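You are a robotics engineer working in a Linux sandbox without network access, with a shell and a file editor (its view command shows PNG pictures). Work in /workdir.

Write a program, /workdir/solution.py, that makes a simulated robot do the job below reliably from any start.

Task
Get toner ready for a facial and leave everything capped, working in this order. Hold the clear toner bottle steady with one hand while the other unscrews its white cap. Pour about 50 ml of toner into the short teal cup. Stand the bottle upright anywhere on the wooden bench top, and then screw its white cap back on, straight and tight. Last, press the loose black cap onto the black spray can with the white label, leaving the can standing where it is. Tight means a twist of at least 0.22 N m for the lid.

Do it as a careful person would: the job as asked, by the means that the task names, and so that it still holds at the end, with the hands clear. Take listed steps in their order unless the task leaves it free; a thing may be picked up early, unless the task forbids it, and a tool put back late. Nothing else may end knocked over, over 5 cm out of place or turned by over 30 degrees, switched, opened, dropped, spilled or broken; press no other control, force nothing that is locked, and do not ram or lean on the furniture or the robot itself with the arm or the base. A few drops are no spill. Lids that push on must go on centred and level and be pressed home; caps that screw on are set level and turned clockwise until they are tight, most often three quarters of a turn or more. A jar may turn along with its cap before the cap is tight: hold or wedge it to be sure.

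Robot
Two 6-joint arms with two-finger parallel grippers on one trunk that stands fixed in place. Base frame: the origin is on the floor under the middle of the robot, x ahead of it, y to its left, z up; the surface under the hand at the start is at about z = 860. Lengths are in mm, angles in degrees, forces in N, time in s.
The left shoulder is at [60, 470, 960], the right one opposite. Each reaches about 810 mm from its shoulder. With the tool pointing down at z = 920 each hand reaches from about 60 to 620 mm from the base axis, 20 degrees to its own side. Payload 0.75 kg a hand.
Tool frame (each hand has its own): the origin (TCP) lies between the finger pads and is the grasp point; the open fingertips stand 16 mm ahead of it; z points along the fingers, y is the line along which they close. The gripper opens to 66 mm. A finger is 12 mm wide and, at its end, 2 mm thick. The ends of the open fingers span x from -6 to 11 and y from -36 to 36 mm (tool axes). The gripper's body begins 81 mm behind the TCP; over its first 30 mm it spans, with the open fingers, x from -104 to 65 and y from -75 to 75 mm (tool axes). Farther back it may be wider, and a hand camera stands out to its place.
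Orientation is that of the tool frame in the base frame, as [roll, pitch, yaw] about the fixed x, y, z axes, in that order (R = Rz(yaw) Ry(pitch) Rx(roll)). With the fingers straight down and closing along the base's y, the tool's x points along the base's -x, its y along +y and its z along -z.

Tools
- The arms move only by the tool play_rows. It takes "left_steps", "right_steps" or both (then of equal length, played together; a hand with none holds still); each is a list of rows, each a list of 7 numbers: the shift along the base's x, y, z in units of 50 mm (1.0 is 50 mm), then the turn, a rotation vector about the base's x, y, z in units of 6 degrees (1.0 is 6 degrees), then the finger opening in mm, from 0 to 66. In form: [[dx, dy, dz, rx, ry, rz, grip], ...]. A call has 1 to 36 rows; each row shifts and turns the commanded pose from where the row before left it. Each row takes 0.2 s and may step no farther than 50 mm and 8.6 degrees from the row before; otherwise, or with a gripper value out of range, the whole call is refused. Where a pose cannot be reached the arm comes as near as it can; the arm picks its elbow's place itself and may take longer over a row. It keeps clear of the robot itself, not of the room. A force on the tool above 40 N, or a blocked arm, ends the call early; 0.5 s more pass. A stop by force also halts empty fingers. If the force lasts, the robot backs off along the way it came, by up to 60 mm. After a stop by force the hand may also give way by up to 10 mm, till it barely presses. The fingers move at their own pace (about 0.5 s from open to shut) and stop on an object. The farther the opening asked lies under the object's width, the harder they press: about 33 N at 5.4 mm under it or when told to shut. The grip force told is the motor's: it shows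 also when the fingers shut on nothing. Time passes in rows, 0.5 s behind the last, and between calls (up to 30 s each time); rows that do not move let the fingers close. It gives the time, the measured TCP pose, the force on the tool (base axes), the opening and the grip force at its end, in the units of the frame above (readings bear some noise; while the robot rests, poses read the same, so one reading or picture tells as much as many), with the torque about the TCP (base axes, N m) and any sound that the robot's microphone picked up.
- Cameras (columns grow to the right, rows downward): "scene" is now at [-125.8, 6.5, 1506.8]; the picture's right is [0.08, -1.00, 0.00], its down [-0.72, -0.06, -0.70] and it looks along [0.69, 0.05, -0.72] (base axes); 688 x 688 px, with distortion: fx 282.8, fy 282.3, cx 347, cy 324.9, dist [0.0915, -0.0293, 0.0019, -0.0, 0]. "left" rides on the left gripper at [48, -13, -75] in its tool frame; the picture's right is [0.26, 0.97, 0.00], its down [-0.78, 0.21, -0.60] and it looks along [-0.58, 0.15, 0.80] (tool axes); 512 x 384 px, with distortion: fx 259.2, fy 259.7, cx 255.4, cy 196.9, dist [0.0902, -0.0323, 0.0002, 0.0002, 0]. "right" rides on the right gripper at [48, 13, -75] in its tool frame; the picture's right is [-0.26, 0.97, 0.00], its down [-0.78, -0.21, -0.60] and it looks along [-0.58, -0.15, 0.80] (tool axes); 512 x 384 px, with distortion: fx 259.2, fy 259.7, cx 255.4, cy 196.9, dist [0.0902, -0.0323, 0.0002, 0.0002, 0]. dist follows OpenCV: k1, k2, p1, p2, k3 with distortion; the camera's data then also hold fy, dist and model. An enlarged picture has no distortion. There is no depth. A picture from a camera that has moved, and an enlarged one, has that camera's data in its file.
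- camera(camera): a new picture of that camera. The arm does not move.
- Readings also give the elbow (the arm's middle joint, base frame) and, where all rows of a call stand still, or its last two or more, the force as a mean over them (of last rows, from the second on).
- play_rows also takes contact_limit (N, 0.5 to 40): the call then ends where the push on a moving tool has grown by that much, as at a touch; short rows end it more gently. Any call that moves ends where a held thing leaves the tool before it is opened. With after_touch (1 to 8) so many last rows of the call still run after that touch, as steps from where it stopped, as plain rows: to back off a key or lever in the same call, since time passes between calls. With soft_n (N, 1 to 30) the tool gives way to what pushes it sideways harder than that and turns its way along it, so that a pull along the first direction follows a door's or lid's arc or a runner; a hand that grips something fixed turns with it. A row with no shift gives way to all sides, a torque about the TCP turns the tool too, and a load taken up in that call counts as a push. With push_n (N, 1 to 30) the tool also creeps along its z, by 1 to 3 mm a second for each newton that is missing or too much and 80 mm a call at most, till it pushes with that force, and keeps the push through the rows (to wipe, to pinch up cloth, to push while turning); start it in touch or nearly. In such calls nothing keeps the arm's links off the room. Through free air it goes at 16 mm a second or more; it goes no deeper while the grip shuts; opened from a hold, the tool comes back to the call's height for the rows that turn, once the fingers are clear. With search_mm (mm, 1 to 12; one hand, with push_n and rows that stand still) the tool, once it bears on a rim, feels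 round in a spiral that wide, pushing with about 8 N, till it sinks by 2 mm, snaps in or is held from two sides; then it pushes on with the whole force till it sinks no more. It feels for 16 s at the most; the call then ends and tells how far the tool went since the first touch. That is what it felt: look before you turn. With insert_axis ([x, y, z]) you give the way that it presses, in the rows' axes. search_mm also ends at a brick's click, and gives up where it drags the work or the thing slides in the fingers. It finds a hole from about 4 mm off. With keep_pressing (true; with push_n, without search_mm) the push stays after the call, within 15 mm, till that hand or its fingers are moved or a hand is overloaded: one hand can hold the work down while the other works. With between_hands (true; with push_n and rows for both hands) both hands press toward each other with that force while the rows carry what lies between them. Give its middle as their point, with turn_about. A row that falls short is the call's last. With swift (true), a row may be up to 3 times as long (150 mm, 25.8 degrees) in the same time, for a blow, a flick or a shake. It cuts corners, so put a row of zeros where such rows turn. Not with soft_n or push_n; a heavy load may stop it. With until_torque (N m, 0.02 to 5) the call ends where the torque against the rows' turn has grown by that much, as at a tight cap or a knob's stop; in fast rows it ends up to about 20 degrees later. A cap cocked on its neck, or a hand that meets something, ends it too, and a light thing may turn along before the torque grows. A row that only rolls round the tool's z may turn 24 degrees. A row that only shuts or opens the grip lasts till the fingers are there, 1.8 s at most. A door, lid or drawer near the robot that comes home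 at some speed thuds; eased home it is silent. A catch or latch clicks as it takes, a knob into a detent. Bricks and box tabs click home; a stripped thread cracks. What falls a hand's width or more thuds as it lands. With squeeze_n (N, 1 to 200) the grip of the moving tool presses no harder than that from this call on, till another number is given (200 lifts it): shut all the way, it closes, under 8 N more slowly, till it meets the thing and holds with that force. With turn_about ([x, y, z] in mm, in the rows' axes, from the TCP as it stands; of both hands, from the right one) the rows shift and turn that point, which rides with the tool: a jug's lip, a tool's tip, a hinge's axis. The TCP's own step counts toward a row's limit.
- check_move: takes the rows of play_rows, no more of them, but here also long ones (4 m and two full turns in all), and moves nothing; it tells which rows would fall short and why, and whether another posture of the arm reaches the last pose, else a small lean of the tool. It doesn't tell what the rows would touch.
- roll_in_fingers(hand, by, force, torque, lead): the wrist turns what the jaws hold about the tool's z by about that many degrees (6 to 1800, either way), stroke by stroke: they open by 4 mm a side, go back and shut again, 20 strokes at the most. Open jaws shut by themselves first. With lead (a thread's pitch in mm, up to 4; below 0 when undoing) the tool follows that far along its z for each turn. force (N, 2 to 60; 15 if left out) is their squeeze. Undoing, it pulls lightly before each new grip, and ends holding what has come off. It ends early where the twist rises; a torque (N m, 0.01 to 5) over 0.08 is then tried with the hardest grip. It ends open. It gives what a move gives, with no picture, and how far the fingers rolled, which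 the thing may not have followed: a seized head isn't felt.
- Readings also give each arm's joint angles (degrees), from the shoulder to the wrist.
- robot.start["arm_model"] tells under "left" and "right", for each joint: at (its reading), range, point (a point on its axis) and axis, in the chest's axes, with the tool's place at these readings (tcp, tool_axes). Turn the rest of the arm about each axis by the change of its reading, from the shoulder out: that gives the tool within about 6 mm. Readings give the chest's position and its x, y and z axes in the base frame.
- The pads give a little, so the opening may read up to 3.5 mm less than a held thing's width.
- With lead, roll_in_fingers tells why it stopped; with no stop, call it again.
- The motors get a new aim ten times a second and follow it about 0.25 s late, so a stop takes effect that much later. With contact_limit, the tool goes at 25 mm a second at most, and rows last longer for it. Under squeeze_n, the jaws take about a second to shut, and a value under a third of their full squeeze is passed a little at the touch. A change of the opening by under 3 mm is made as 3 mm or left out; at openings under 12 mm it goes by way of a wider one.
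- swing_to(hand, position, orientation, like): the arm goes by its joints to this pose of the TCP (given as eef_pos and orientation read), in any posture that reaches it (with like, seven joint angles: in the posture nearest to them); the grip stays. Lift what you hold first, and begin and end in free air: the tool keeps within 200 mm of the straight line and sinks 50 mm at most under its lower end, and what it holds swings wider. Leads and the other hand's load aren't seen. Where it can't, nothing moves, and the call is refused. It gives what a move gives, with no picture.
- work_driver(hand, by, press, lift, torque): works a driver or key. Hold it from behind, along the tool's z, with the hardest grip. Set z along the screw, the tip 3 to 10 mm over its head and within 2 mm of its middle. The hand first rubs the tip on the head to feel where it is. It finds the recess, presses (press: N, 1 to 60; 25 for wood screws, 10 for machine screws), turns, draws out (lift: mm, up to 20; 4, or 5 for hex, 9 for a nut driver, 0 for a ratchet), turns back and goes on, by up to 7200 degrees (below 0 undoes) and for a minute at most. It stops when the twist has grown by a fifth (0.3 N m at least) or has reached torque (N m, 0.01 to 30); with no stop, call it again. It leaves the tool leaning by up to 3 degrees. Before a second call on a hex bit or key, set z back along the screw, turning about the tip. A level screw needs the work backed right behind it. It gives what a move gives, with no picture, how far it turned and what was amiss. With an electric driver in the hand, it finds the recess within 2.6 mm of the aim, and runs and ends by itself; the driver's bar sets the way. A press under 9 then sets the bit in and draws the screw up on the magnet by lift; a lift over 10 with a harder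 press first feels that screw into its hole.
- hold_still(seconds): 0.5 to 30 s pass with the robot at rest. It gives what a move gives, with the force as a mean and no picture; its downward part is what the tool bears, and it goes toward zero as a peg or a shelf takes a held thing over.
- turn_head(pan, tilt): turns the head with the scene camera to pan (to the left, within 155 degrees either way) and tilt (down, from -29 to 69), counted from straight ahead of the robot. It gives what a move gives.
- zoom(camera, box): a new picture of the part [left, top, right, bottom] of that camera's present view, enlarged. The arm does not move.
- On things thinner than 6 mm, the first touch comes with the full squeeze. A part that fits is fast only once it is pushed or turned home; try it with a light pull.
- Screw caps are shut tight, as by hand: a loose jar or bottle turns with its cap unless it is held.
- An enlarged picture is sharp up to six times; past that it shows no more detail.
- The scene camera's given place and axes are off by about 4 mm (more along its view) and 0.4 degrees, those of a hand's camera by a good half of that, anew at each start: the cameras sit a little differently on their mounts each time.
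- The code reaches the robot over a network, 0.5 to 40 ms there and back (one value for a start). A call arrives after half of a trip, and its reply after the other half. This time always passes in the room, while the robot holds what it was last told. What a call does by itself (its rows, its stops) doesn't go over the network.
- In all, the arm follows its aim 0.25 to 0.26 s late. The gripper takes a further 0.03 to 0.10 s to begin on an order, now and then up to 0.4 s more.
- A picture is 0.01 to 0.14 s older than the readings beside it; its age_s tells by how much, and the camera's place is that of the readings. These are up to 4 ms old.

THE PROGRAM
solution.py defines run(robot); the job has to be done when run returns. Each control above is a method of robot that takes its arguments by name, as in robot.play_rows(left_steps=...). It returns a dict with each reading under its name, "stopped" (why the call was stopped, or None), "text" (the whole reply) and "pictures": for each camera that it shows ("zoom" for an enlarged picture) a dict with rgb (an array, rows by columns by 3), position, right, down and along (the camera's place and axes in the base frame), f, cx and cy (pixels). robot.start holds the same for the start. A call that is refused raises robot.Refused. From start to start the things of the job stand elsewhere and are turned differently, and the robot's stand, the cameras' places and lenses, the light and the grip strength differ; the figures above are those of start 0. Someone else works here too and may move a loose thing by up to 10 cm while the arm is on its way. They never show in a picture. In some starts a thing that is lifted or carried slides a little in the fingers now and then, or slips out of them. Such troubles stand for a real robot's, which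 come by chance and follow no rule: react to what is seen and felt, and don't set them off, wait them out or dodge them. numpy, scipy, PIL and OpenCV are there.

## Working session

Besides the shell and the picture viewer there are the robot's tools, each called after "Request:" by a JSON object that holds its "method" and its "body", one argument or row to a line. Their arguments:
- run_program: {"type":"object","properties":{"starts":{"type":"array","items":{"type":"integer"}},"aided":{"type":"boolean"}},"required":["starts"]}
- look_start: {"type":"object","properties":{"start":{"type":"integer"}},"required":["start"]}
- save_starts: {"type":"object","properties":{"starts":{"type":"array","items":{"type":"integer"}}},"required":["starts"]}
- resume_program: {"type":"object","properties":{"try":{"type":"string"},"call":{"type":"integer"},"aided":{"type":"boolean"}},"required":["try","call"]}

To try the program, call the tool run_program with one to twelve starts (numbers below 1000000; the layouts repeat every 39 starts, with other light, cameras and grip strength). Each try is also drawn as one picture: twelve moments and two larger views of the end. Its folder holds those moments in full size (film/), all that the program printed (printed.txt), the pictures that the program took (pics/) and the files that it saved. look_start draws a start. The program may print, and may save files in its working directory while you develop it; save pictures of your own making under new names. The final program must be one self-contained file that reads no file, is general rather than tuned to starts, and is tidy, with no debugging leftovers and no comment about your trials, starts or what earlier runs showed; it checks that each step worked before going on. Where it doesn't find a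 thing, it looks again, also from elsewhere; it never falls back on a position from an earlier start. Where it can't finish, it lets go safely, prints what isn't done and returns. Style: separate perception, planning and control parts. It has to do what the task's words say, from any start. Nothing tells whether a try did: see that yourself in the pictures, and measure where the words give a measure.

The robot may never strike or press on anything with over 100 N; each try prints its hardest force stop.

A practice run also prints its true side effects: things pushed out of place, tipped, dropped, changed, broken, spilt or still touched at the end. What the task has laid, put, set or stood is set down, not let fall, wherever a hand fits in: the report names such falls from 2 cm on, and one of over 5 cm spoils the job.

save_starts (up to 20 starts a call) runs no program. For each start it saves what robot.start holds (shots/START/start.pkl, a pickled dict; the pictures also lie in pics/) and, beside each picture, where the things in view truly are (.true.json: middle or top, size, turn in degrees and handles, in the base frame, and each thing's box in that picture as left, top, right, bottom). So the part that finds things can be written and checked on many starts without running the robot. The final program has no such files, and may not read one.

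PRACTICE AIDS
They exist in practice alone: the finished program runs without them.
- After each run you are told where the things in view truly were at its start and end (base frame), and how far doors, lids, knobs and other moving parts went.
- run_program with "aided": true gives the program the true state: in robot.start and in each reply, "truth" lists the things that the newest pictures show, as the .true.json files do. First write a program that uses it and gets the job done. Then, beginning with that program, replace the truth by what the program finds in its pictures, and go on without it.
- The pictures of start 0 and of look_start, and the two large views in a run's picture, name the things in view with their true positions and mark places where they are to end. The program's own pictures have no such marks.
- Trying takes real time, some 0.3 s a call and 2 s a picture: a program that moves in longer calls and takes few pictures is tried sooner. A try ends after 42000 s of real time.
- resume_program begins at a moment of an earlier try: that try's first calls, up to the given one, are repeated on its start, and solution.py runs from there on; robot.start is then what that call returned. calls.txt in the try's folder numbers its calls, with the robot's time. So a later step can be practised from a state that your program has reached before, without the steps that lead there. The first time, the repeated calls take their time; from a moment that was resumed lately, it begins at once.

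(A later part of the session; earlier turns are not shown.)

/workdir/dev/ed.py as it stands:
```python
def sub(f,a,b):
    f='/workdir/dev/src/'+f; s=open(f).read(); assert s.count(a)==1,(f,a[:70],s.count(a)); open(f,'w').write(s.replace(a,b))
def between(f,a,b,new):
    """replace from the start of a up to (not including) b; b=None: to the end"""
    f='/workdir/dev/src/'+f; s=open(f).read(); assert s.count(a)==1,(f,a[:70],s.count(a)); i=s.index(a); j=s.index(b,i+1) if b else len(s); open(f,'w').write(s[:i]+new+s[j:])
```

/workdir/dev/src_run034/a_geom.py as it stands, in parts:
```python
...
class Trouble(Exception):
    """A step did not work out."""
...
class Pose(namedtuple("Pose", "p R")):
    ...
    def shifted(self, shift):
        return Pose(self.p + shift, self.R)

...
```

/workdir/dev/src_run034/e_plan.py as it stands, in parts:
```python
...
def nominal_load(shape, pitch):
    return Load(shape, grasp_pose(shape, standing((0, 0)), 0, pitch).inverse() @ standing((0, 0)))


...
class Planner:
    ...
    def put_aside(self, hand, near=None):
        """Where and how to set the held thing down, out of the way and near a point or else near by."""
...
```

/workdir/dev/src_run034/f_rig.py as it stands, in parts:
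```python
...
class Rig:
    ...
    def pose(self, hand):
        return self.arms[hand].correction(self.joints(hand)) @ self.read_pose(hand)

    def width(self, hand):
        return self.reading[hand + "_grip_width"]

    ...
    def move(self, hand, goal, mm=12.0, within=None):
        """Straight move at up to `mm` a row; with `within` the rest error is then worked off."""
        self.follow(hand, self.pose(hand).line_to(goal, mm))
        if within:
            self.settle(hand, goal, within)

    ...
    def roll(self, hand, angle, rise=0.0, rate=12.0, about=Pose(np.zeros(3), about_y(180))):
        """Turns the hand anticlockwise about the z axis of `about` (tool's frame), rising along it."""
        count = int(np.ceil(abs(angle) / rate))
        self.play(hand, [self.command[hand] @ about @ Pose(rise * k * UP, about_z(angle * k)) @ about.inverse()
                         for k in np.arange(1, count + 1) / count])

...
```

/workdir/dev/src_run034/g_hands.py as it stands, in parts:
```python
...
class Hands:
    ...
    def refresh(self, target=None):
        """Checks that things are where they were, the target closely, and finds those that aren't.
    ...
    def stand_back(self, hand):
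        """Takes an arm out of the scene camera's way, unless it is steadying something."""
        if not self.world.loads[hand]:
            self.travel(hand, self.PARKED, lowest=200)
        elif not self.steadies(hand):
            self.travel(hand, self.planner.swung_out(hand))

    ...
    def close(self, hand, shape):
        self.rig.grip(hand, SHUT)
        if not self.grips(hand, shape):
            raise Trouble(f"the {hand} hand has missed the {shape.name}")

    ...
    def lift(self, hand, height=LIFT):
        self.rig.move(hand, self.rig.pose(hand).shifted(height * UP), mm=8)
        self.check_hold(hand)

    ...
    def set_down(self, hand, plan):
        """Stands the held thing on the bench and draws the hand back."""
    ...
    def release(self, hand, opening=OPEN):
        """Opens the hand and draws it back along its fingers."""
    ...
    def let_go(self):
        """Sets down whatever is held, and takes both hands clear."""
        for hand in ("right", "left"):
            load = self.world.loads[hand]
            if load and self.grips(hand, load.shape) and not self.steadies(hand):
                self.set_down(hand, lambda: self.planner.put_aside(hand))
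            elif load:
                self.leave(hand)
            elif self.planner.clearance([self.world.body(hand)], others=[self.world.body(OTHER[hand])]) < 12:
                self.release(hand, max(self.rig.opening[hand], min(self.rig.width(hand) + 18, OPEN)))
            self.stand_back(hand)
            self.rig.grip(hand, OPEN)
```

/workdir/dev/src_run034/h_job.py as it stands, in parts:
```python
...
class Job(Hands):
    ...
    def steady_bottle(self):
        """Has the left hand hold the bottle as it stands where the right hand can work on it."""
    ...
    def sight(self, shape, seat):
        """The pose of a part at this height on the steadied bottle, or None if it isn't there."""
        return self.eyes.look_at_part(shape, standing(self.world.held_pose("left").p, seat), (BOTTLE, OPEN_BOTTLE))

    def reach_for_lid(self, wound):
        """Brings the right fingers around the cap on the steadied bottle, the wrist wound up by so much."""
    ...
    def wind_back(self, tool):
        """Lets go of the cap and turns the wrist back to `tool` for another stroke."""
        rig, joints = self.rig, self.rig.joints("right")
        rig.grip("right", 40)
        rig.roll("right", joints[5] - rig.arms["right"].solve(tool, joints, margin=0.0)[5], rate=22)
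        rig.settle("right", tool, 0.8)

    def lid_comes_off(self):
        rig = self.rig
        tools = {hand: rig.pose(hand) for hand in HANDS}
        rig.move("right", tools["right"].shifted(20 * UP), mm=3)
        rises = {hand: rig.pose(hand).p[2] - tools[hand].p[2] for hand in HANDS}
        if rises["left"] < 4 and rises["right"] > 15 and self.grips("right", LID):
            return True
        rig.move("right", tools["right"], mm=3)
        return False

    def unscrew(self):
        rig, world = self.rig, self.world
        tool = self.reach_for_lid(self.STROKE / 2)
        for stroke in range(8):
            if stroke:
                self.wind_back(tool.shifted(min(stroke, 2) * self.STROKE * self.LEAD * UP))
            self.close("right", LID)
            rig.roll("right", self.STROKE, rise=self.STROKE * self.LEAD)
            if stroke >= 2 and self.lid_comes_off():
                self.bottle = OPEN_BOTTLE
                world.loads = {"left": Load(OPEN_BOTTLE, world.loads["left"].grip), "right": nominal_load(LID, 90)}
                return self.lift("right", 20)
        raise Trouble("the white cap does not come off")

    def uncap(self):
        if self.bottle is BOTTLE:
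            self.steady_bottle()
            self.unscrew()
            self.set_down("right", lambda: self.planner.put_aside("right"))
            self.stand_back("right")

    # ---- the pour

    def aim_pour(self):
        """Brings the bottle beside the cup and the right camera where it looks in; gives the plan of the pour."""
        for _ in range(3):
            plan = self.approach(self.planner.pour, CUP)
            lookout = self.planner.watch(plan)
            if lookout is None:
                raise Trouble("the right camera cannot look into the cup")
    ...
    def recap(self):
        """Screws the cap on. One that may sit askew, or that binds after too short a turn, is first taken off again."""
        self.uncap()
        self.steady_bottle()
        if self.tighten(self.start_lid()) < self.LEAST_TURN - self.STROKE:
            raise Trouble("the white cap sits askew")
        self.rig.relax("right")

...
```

```bash
cd /workdir/dev; cat src/c_shapes.py; cat sm.py lv.py
```

```text
# ======================================================================================
# Perception: the things of the job as turned shapes, fitted to their outlines in pictures
# ======================================================================================

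# How the inner side of an edge differs from the outer one, as weights on log red, green and blue.
PALE, DARK, TEAL, COOL = (-0.3, 0, 1.3), (-0.6, -0.4, 0), (-1.0, 0.5, 0.5), (-1.5, 0, 1.5)

# Log colours of surfaces, counted from that of the bench.
WHITE, CLEAR, GREEN_BLUE = (-0.16, -0.26, 0.28), (-0.19, -0.26, -0.05), (-0.79, -0.21, -0.4)
GLOSSY_BLACK, MATT_BLACK = (-0.17, -0.28, -1.1), (-0.07, -0.15, -1.1)

Band = namedtuple("Band", "low high colour")
Side = namedtuple("Side", "low high look")
Ring = namedtuple("Ring", "radius height facing look")


class Shape:
    """A turned shape: its profile (height, radius), its bands of colour and the edges that it shows.

    A Side is the silhouette between two heights. A Ring is a circular edge whose outer side lies
    `facing` (1: beyond a top face, -1: below a bottom face, 0: outward from a flat ring).
    """

    def __init__(self, name, profile, bands, edges):
        self.name = name
        self.heights, self.radii = np.array(profile, float).T
        self.height, self.radius = self.heights[-1], self.radii.max()
        self.bands, self.edges = bands, edges
        self.skin = self.wall(np.linspace(0, self.height, 2 + int(self.height / 12)), np.arange(0, 360, 30))

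    def radius_at(self, z):
        return np.interp(z, self.heights, self.radii)

    def wall(self, heights, bearings):
        z, angle = (a.ravel() for a in np.meshgrid(heights, np.radians(bearings)))
        return np.c_[self.radius_at(z) * np.cos(angle), self.radius_at(z) * np.sin(angle), z]

    def distance(self, points):
        """Roughly how far points (in the shape's frame) lie outside it."""
        z = points[..., 2]
        return box_distance(np.stack([np.hypot(points[..., 0], points[..., 1]) - self.radius_at(z),
                                      np.maximum(-z, z - self.height)], -1))

    def outline(self, eye):
        """Edge points seen from `eye` (all in the shape's frame), their tangents, outward ways and looks."""
        bearing, distance = np.arctan2(eye[1], eye[0]), np.hypot(eye[0], eye[1]) + 1e-6
        rows = []
        for edge in self.edges:
            if isinstance(edge, Side):
                z = np.tile(np.arange(edge.low, edge.high + 0.1, 1.5), 2)
                r = self.radius_at(z)
                slope = self.radius_at(z + 0.5) - self.radius_at(z - 0.5)
                cosine = (r + slope * (eye[2] - z)) / distance
                angle = bearing + np.arccos(np.clip(cosine, -1, 1)) * np.repeat([1, -1], len(z) // 2)
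                radial = np.c_[np.cos(angle), np.sin(angle), 0 * z]
                tangent, outward, keep = radial * slope[:, None] + UP, radial - slope[:, None] * UP, np.abs(cosine) < 0.95
            else:
                angle = np.linspace(0, 2 * np.pi, int(max(16, 3.5 * edge.radius)), endpoint=False)
                r, z = np.full_like(angle, edge.radius), np.full_like(angle, edge.height)
                radial = np.c_[np.cos(angle), np.sin(angle), 0 * z]
                wall_seen = distance * np.cos(angle - bearing) > edge.radius
                face_seen = (eye[2] - edge.height) * edge.facing > 0
                keep = (wall_seen != face_seen) | (edge.facing == 0)
                tangent, outward = np.cross(UP, radial), radial + edge.facing * UP
            points = radial * r[:, None] + z[:, None] * UP
            rows.append(np.c_[points, tangent, outward, np.tile(edge.look, (len(z), 1))][keep])
        rows = np.concatenate(rows)
        rows = rows[self.distance(sight_lines(rows[:, :3], eye)).min(1) > -0.7]
        return rows[:, :3], rows[:, 3:6], rows[:, 6:9], rows[:, 9:]


def sight_lines(points, eye):
    """Points along the way from each point toward the eye."""
    way = eye - points
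    length = np.linalg.norm(way, axis=-1, keepdims=True)
    return points[:, None] + (way / length * np.minimum(length - 25, 450))[:, None] * np.linspace(0.075, 1, 56)[:, None] ** 2


BOTTLE_BODY = [(0, 22.0), (3, 25.0), (88, 25.0), (95, 23.6), (104, 19.5), (113, 14.5), (118, 12.7)]
BOTTLE_BANDS = [Band(4, 14, CLEAR), Band(35, 65, WHITE), Band(88, 110, CLEAR)]
BOTTLE_EDGES = [Side(6, 78, COOL), Ring(22.7, 0.5, -1, COOL)]
COLLAR_SEAT, LID_SEAT, MOUTH = 119.3, 123.0, 138.0
COLLAR_EDGES = [Ring(14.9, COLLAR_SEAT + 2, 1, PALE), Ring(14.9, COLLAR_SEAT, -1, PALE)]

BOTTLE = Shape("toner bottle", BOTTLE_BODY + [(LID_SEAT - 0.1, 12.7), (LID_SEAT, 14.9), (141, 14.9)],
               BOTTLE_BANDS + [Band(126, 140, WHITE)], BOTTLE_EDGES + [Side(125, 139, PALE), Ring(14.9, 141, 1, PALE)])
OPEN_BOTTLE = Shape("open bottle", BOTTLE_BODY + [(121, 11.0), (MOUTH, 11.0)], BOTTLE_BANDS, BOTTLE_EDGES + COLLAR_EDGES)
COLLAR = Shape("bottle's collar", [(0, 14.9), (2, 14.9)], [], [Ring(14.9, 2, 1, PALE), Ring(14.9, 0, -1, PALE)])
LID = Shape("white cap", [(0, 14.9), (18, 14.9)], [Band(3, 17, WHITE)],
            [Side(2, 16, PALE), Ring(14.9, 18, 1, PALE), Ring(14.9, 0, -1, PALE)])
CAN = Shape("spray can", [(0, 19.5), (2, 21.9), (83, 21.9), (90, 19.8), (98, 15.5), (104, 11.2), (108, 10.5),
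                          (108.1, 5.6), (122, 5.6)],
            [Band(25, 70, WHITE), Band(86, 102, GLOSSY_BLACK), Band(112, 121, WHITE)],
            [Side(82, 102, DARK), Side(20, 78, COOL), Side(3, 12, DARK), Side(110, 120.5, PALE),
             Ring(5.6, 122, 1, PALE), Ring(20.0, 0.3, -1, DARK)])
CAP = Shape("black cap", [(0, 21.6), (48.8, 21.6)], [Band(4, 22, MATT_BLACK), Band(28, 48, MATT_BLACK)],
            [Side(2, 47, DARK), Ring(21.6, 48.8, 1, DARK), Ring(21.6, 0.2, -1, DARK)])
CAP_RIM = Shape("black cap's rim", [(0, 21.6), (20, 21.6)], [], [Side(2, 18, DARK), Ring(21.6, 1.1, -1, DARK)])
CAPPED_CAN = Shape("capped can", [(0, 19.5), (2, 21.9), (83, 21.9), (90, 21.6), (139.5, 21.6)],
                   [Band(25, 70, WHITE), Band(94, 138, MATT_BLACK)],
                   [Side(92, 137, DARK), Side(20, 78, COOL), Side(3, 12, DARK), Ring(21.6, 139.5, 1, DARK), Ring(20.0, 0.3, -1, DARK)])
CUP = Shape("teal cup", [(0, 29.4), (69.3, 35.8)], [Band(6, 30, GREEN_BLUE), Band(40, 66, GREEN_BLUE)],
            [Side(3, 67, TEAL), Ring(35.8, 69.3, 1, TEAL), Ring(29.4, 0, -1, TEAL)])

CUP_FLOOR = 4.5

# support: the part of the visible outline that has an edge; share: the part of the outline that is visible
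Fit = namedtuple("Fit", "pose support share")


class EdgeFinder:
    """Looks for a shape's edges in one view. `hidden` tells which points in space are inside other things."""

    def __init__(self, view, hidden=None):
        self.view, self.hidden = view, hidden
        self.log = np.log(blur(view.rgb.astype(np.float32), 1.0) + 12)

    def search(self, shape, pose, reach):
        """Edge points (shape's frame), picture normals, pixels found, weights, and pixels per mm."""
        view = self.view
        points, tangents, outward, looks = shape.outline(pose.inverse().apply(view.pose.p))
        world = pose.apply(points)
        pixels = view.project(world)
        scale = view.focal[0] / np.linalg.norm(world - view.pose.p, axis=1)
        keep = view.inside(pixels, 6)
        if self.hidden is not None:
            keep &= ~self.hidden(sight_lines(world, view.pose.p)).any(1)
        if not keep.any():
            return None
        points, tangents, outward, looks, world, pixels, scale = (
            a[keep] for a in (points, tangents, outward, looks, world, pixels, scale))
        along = unit(view.project(world + 0.1 * tangents @ pose.R.T) - pixels)
        normals = along[:, ::-1] * [1, -1]
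        normals *= np.sign(((view.project(world + 0.1 * outward @ pose.R.T) - pixels) * normals).sum(1))[:, None]
        count = int(np.ceil(max(reach * np.median(scale), 2.5) * 2))
        offsets = np.arange(-count - 3, count + 4) / 2
        strip = 0
        for aside in (-1.5, 0, 1.5):
            grid = (pixels[:, None] + aside * along[:, None] + offsets[:, None] * normals[:, None]).astype(np.float32)
            strip = strip + cv2.remap(self.log, grid[..., 0], grid[..., 1], cv2.INTER_LINEAR, borderMode=cv2.BORDER_REPLICATE)
        signal = np.einsum("nkc,nc->nk", strip / 3, looks)
        contrast = signal[:, :-6] - signal[:, 6:]
        offsets = offsets[3:-3]
        best = np.argmax(contrast * (1 - 0.4 * (offsets / offsets[-1]) ** 2), axis=1)
        peak = contrast[np.arange(len(best)), best]
        near = (np.abs(offsets - offsets[best, None]) <= 2) * np.maximum(contrast - 0.6 * peak[:, None], 0) + 1e-9
        found = pixels + normals * ((near * offsets).sum(1) / near.sum(1))[:, None]
        return points, normals, found, np.clip((peak - 0.05) / 0.12, 0, 1), scale


STANDING = (30, 30, 1e-3, 1e-3, 1e-3)
FIXED = (0.8, 0.8, 1e-3, 1e-3, 1e-3)
LOOSE = (15, 15, 15, 8, 8)


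def fit_shape(shape, guess, finders, spread=STANDING, reaches=(6, 3, 1.5, 1), carriers=None):
    """The pose near `guess` at which the shape's edges fit the pictures.

    `spread` is how far shift and tilt may be from the guess. With `carriers` (a tool pose for each
    picture) the shape rides in the hand, and the poses are in the tool's frame.
    """
    spread, pivot = np.array(spread, float), np.array([0, 0, shape.height / 2])
    carriers = carriers or [Pose(np.zeros(3), np.eye(3))] * len(finders)

    def placed(x):
        return guess @ Pose(np.zeros(3), np.eye(3)).turned(turn([x[3], x[4], 0]), pivot).shifted(x[:3])

    def misfit(x):
        return np.concatenate([((finder.view.project((carrier @ placed(x)).apply(points)) - found) * normals).sum(1) / scale
                               for finder, carrier, (points, normals, found, _, scale) in edges])

    x = np.zeros(5)
    for reach in reaches:
        edges = [(finder, carrier, finder.search(shape, carrier @ placed(x), reach)) for finder, carrier in zip(finders, carriers)]
        edges = [edge for edge in edges if edge[2] is not None]
        if not edges:
            return Fit(guess, 0.0, 0.0)
        strength = np.concatenate([edge[2][3] for edge in edges])
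        noise = np.concatenate([0.6 + 1.5 / edge[2][4] for edge in edges])
        for width in (reach, reach / 2, reach / 3):
            weight = np.sqrt(strength / (1 + (misfit(x) / (width * noise)) ** 2) ** 2) / noise
            x = least_squares(lambda x: np.r_[misfit(x) * weight, x / spread], x, x_scale=spread, max_nfev=3).x
    whole = sum(len(shape.outline((carrier @ placed(x)).inverse().apply(finder.view.pose.p))[0]) for finder, carrier, _ in edges)
    return Fit(placed(x), np.mean(strength * (np.abs(misfit(x)) < noise)), len(strength) / whole)


def best_fit(shape, guess, shifts, finders, **options):
    """Like fit_shape, but a poor fit is also tried from the guess moved by each of these shifts."""
    best = fit_shape(shape, guess, finders, **options)
    for shift in shifts:
        if best.support < 0.9:
            fit = fit_shape(shape, guess.shifted(shift), finders, **options)
            best = fit if fit.support > best.support + 0.04 else best
    return best


def in_depth(view, pose):
    """Shifts over the bench toward a camera and away from it, which a picture hardly tells apart."""
    return np.outer([-11, 11], unit((pose.p - view.pose.p) * [1, 1, 0]))


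"""short summary of a batch: python3 sm.py RUN"""
import sys,glob,re,numpy as np
for d in sorted(glob.glob(f'/workdir/runs/{int(sys.argv[1]):03d}_*'),key=lambda d:int(d.split('start')[1])):
    T=re.sub(r'.*None ..stops so far[^,]*, [^,]*N.\]\n','',open(d+'/dbg.txt').read()); Ls=[l.strip() for l in T.split('\n')]
    m=[(float(x[0]),float(x[1])) for x in re.findall(r'measure\(.*-> ([\d.]+) t[\d.]+ tilt([\d.]+)',T)]
    tw=re.findall(r'twist\(right\) -> (\S+)',T); lh=re.findall(r'lid_height\(\) -> (\d+)',T)
    on=[t for v,t in m if v>0]; tr={x['name']:x for x in [eval(l) for l in Ls if l.startswith("{'name")]}
    def rel(a,b):
        try: return '%s%s t%s'%((np.array(tr[a]['centre'])-tr[b]['centre'])[:2].astype(int).tolist(),tr[a]['foot_top_z'][0]-860,tr[a]['tilt'])
        except KeyError: return '?'
    print(d.split('start')[1],'ml',m and m[-1][0],'tilt',on and (round(on[0]),round(max(on))),'seat',*lh,'tw',*tw[-3:],'strokes',len(re.findall('lid_comes_off',T)),'finds',len(re.findall(r'\] find\(',T)),'snap',T.count('snap'),'lid',rel('lid','toner bottle'),'cap',rel('deodorant can cap','deodorant can'),[l for l in Ls if l.startswith('end')][0].split('[')[0])
    prev=None
    for l in Ls:
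        if l.startswith('EXC'):
            k=l.split(' ',2)[2]
            if k!=prev and 'Stopped' not in k: print('      ',l[:140])
            prev=k
        elif l.startswith('!') and 'snap' not in l: print('      ',re.sub(r'stopped in |;.*|.the readings.*','',l)[:110])
        elif not l.startswith('EXC'): prev=None
"""python3 lv.py RUN:START FROMCALL TOCALL [regex to drop] -> compact trace"""
import sys,re
from lg import rdir
n=0; out=[]; drop=re.compile(sys.argv[4] if len(sys.argv)>4 else '^$')
for l in open(rdir(sys.argv[1])+'/dbg.txt'):
    l=l.strip(); m=re.match(r'\[(\d+) L',l) or re.match(r'! (\d+)',l)
    if m: n=int(m[1])
    if not int(sys.argv[2])<=n<=int(sys.argv[3]) or re.search(r"None \['stops so far[^,]*, [^,]*N'\]$",l) or drop.search(l): continue
    l=re.sub(r'look\(([^,]*),.*?\) ->',r'look(\1) ->',l); l=re.sub(r'pour az.*?\]\)','..)',l); l=re.sub(r' +',' ',l).replace('[ ','[').replace('. ',' ')
    m=re.search(r'(twist|measure)\(.*-> (\S+) \S+ (\S+)',l)
    if m: out[-1]+=f' {m[2]}@{m[3]}'
    elif l.startswith('level'): out[-1]+=' c'+l.split()[-1]
    else: out.append(l[:150])
print('\n'.join(out[:70]))
```

```bash
cd /workdir/runs; grep -l "has left" */printed.txt | head -20; for f in $(grep -l "has left" */printed.txt); do echo $f; cut -c1-150 $f | head -5; done; echo; grep -h "look_at_part(white cap" 034_*/dbg.txt | grep -c None; grep -h "look_at_part(white cap" 034_*/dbg.txt | wc -l; grep -h "look_at_part(bottle's collar" 034_*/dbg.txt | grep -c None; grep -h "look_at_part(bottle's collar" 034_*/dbg.txt | wc -l; grep -h lid_comes_off 034_*/dbg.txt | cut -c1-200 | head -20
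```

```text
034_start1/printed.txt
034_start1/printed.txt
recap: the open bottle has left the left hand
Done: about 51 ml of toner are in the cup, and bottle and can are capped.

0
13
0
29
   L51 lid_comes_off() -> True right [337.2 -78.6 166.4] F[-13.5 -18.2  -9.3] w28.1 ff32.6 left [336.1 -81.4  67.9] F[-0.8 -0.1  1.9] w46.3 ff33.3 
   L51 lid_comes_off() -> False right [312.8 -80.8 158.4] F[ 9.1 12.6 17.4] w28.4 ff33.2 left [313.  -77.3  61.8] F[ 1.4 -3.3  1.7] w47.7 ff33.0 
   L51 lid_comes_off() -> False right [314.5 -80.9 159.4] F[ 8.9 11.8 20.7] w28.6 ff32.7 left [312.8 -77.2  61.9] F[-1.2  1.1  1.4] w47.7 ff33.0 
   L51 lid_comes_off() -> False right [308.1 -73.2 158.4] F[ 7.5 10.7 23.9] w22.9 ff33.0 left [316.9 -75.2  62.1] F[0.6 1.9 3. ] w39.8 ff29.1 
   L62 lid_comes_off() -> False right [278.4 -57.1 157.9] F[ 7.5 12.4 18.9] w28.1 ff33.1 left [278.6 -56.4  65.5] F[-1.5 -0.4  2.6] w46.8 ff32.6 
   L51 lid_comes_off() -> True right [289.5 -41.1 167.5] F[-11.  -21.  -10.4] w27.9 ff33.2 left [288.7 -43.   65.7] F[-0.4  0.   2.9] w46.7 ff32.5 
   L64 lid_comes_off() -> True right [ 298.5 -200.5  166.2] F[-0.3 -1.  -9.6] w28.5 ff32.8 left [ 298.5 -199.3   64.6] F[-0.9  0.5  2.7] w46.7 ff33.4 
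   L51 lid_comes_off() -> True right [289.5 -61.5 167.5] F[-3.9 -6.1 -6.9] w28.6 ff32.7 left [288.5 -61.6  67. ] F[-0.2 -0.7  1.8] w46.6 ff32.6 
   L51 lid_comes_off() -> True right [309.9 -58.8 166.8] F[ -7.1 -10.2  -5.4] w28.0 ff33.5 left [309.7 -60.1  68.4] F[ 0.4 -1.3  2.1] w46.3 ff33.0 
   L50 lid_comes_off() -> True right [ 288.  -159.   165.6] F[  0.1  -2.  -10.8] w28.2 ff33.2 left [ 287.7 -157.5   66.6] F[-1.   0.8  1.9] w47.3 ff32.1 
   L50 lid_comes_off() -> True right [ 295.3 -100.6  163.4] F[-3.4 -6.7 -9.5] w28.3 ff32.8 left [ 297.6 -102.5   70.4] F[ 0.2 -1.6  3.4] w46.2 ff32.9 
   L51 lid_comes_off() -> True right [345.6 -78.1 165.6] F[-12.4 -16.9  -8. ] w28.0 ff32.9 left [344.6 -78.2  64.3] F[1.2 0.9 2.7] w46.7 ff33.0 
   L51 lid_comes_off() -> True right [318.  -57.9 165.4] F[-11.2 -18.   -9. ] w27.8 ff32.7 left [316.5 -60.   69.3] F[ 0.2 -0.5  2.5] w46.4 ff33.0 
   L51 lid_comes_off() -> True right [393.  -97.4 169.6] F[-15.5 -17.6  -9.3] w27.8 ff33.1 left [393.1 -99.4  68.3] F[-0.3 -0.5  2. ] w46.4 ff33.3 
   L51 lid_comes_off() -> True right [369.6 -76.7 162.4] F[-15.1 -19.4 -10.3] w28.1 ff32.7 left [368.  -79.2  67.7] F[-0.6  1.   3. ] w46.4 ff32.8 
```

```bash
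cd /workdir/dev; cat ed.py; python3 - <<'E'
from ed import *
between('src/h_job.py','    def lid_comes_off(self):','    # ---- the pour','''    def lid_comes_off(self):
        """Draws the cap upward; if the bottle rises with it, the cap is let down again."""
        rig = self.rig
        tools = {hand: rig.pose(hand) for hand in HANDS}
        rig.move("right", tools["right"].shifted(22 * UP), mm=3)
        rises = {hand: rig.pose(hand).p[2] - tools[hand].p[2] for hand in HANDS}
        if rises["right"] - rises["left"] > 6:
            return True
        rig.move("right", tools["right"], mm=3)
        return False

    def unscrew(self):
        rig, world = self.rig, self.world
        tool = self.reach_for_lid(self.STROKE / 2)
        for stroke in range(8):
            if stroke:
                self.wind_back(tool.shifted(min(stroke, 2) * self.STROKE * self.LEAD * UP))
            self.close("right", LID)
            rig.roll("right", self.STROKE, rise=self.STROKE * self.LEAD)
            if stroke >= 2 and self.lid_comes_off():
                self.bottle = OPEN_BOTTLE
                world.loads = {"left": Load(OPEN_BOTTLE, world.loads["left"].grip), "right": nominal_load(LID, 90)}
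                return self.lift("right", tool.p[2] + 42 - rig.pose("right").p[2])
        raise Trouble("the white cap does not come off")

    def uncap(self):
        """Leaves the white cap on the bench. After a mishap, a look tells whether it is still on the bottle."""
        self.steady_bottle()
        if self.bottle is OPEN_BOTTLE and not self.sight(LID, LID_SEAT):
            return self.refresh(LID)
        self.world.places.pop(LID, None)
        self.unscrew()
        self.set_down("right", lambda: self.planner.put_aside("right"))
        self.stand_back("right")

''')
sub('src/h_job.py','''        self.uncap()
        self.steady_bottle()
        if self.tighten''','''        if self.bottle is BOTTLE:
            self.uncap()
        self.steady_bottle()
        if self.tighten''')
sub('src/g_hands.py','self.release(hand, max(self.rig.opening[hand], min(self.rig.width(hand) + 18, OPEN)))','self.release(hand, np.clip(self.rig.width(hand) + 18, max(self.rig.opening[hand], GRASPS[LID].opening), OPEN))')
E
sed -n '/def lid_comes_off/,/def aim_pour/p' src/h_job.py | head -50; sh mk.sh e0.py; python3 -c "import ast;ast.parse(open('../solution.py').read())"; wc -l ../solution.py
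```

```text
def sub(f,a,b):
    f='/workdir/dev/src/'+f; s=open(f).read(); assert s.count(a)==1,(f,a[:70],s.count(a)); open(f,'w').write(s.replace(a,b))
def between(f,a,b,new):
    """replace from the start of a up to (not including) b; b=None: to the end"""
    f='/workdir/dev/src/'+f; s=open(f).read(); assert s.count(a)==1,(f,a[:70],s.count(a)); i=s.index(a); j=s.index(b,i+1) if b else len(s); open(f,'w').write(s[:i]+new+s[j:])
    def lid_comes_off(self):
        rig = self.rig
        tools = {hand: rig.pose(hand) for hand in HANDS}
        rig.move("right", tools["right"].shifted(20 * UP), mm=3)
        rises = {hand: rig.pose(hand).p[2] - tools[hand].p[2] for hand in HANDS}
        if rises["left"] < 4 and rises["right"] > 15 and self.grips("right", LID):
            return True
        rig.move("right", tools["right"], mm=3)
        return False

    def unscrew(self):
        rig, world = self.rig, self.world
        tool = self.reach_for_lid(self.STROKE / 2)
        for stroke in range(8):
            if stroke:
                self.wind_back(tool.shifted(min(stroke, 2) * self.STROKE * self.LEAD * UP))
            self.close("right", LID)
            rig.roll("right", self.STROKE, rise=self.STROKE * self.LEAD)
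            if stroke >= 2 and self.lid_comes_off():
                self.bottle = OPEN_BOTTLE
                world.loads = {"left": Load(OPEN_BOTTLE, world.loads["left"].grip), "right": nominal_load(LID, 90)}
                return self.lift("right", 20)
        raise Trouble("the white cap does not come off")

    def uncap(self):
        if self.bottle is BOTTLE:
            self.steady_bottle()
            self.unscrew()
            self.set_down("right", lambda: self.planner.put_aside("right"))
            self.stand_back("right")

    # ---- the pour

    def aim_pour(self):
2179 ../solution.pyTraceback (most recent call last):
  File "<stdin>", line 2, in <module>
  File "/workdir/dev/ed.py", line 5, in between
    f='/workdir/dev/src/'+f; s=open(f).read(); assert s.count(a)==1,(f,a[:70],s.count(a)); i=s.index(a); j=s.index(b,i+1) if b else len(s); open(f,'w').write(s[:i]+new+s[j:])
                               ~~~~^^^
FileNotFoundError: [Errno 2] No such file or directory: '/workdir/dev/src/src/h_job.py'
```

```bash
cd /workdir/dev; python3 - <<'E'
from ed import *
between('h_job.py','    def lid_comes_off(self):','    # ---- the pour','''    def lid_comes_off(self):
        """Draws the cap upward; if the bottle rises with it, the cap is let down again."""
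        rig = self.rig
        tools = {hand: rig.pose(hand) for hand in HANDS}
        rig.move("right", tools["right"].shifted(22 * UP), mm=3)
        rises = {hand: rig.pose(hand).p[2] - tools[hand].p[2] for hand in HANDS}
        if rises["right"] - rises["left"] > 6:
            return True
        rig.move("right", tools["right"], mm=3)
        return False

    def unscrew(self):
        rig, world = self.rig, self.world
        tool = self.reach_for_lid(self.STROKE / 2)
        for stroke in range(8):
            if stroke:
                self.wind_back(tool.shifted(min(stroke, 2) * self.STROKE * self.LEAD * UP))
            self.close("right", LID)
            rig.roll("right", self.STROKE, rise=self.STROKE * self.LEAD)
            if stroke >= 2 and self.lid_comes_off():
                self.bottle = OPEN_BOTTLE
                world.loads = {"left": Load(OPEN_BOTTLE, world.loads["left"].grip), "right": nominal_load(LID, 90)}
                return self.lift("right", tool.p[2] + 44 - rig.pose("right").p[2])
        raise Trouble("the white cap does not come off")

    def uncap(self):
        """Leaves the white cap on the bench. After a mishap, a look tells whether it is still on the bottle."""
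        self.steady_bottle()
        if self.bottle is OPEN_BOTTLE and not self.sight(LID, LID_SEAT):
            return self.refresh(LID)
        self.world.places.pop(LID, None)
        self.unscrew()
        self.set_down("right", lambda: self.planner.put_aside("right"))
        self.stand_back("right")

''')
sub('h_job.py','''        self.uncap()
        self.steady_bottle()
        if self.tighten''','''        if self.bottle is BOTTLE:
            self.uncap()
        self.steady_bottle()
        if self.tighten''')
sub('g_hands.py','self.release(hand, max(self.rig.opening[hand], min(self.rig.width(hand) + 18, OPEN)))','self.release(hand, np.clip(self.rig.width(hand) + 18, max(self.rig.opening[hand], GRASPS[LID].opening), OPEN))')
E
sh mk.sh e0.py; python3 -c "import ast;ast.parse(open('../solution.py').read())"; wc -l ../solution.py
```

```text
2184 ../solution.py
```

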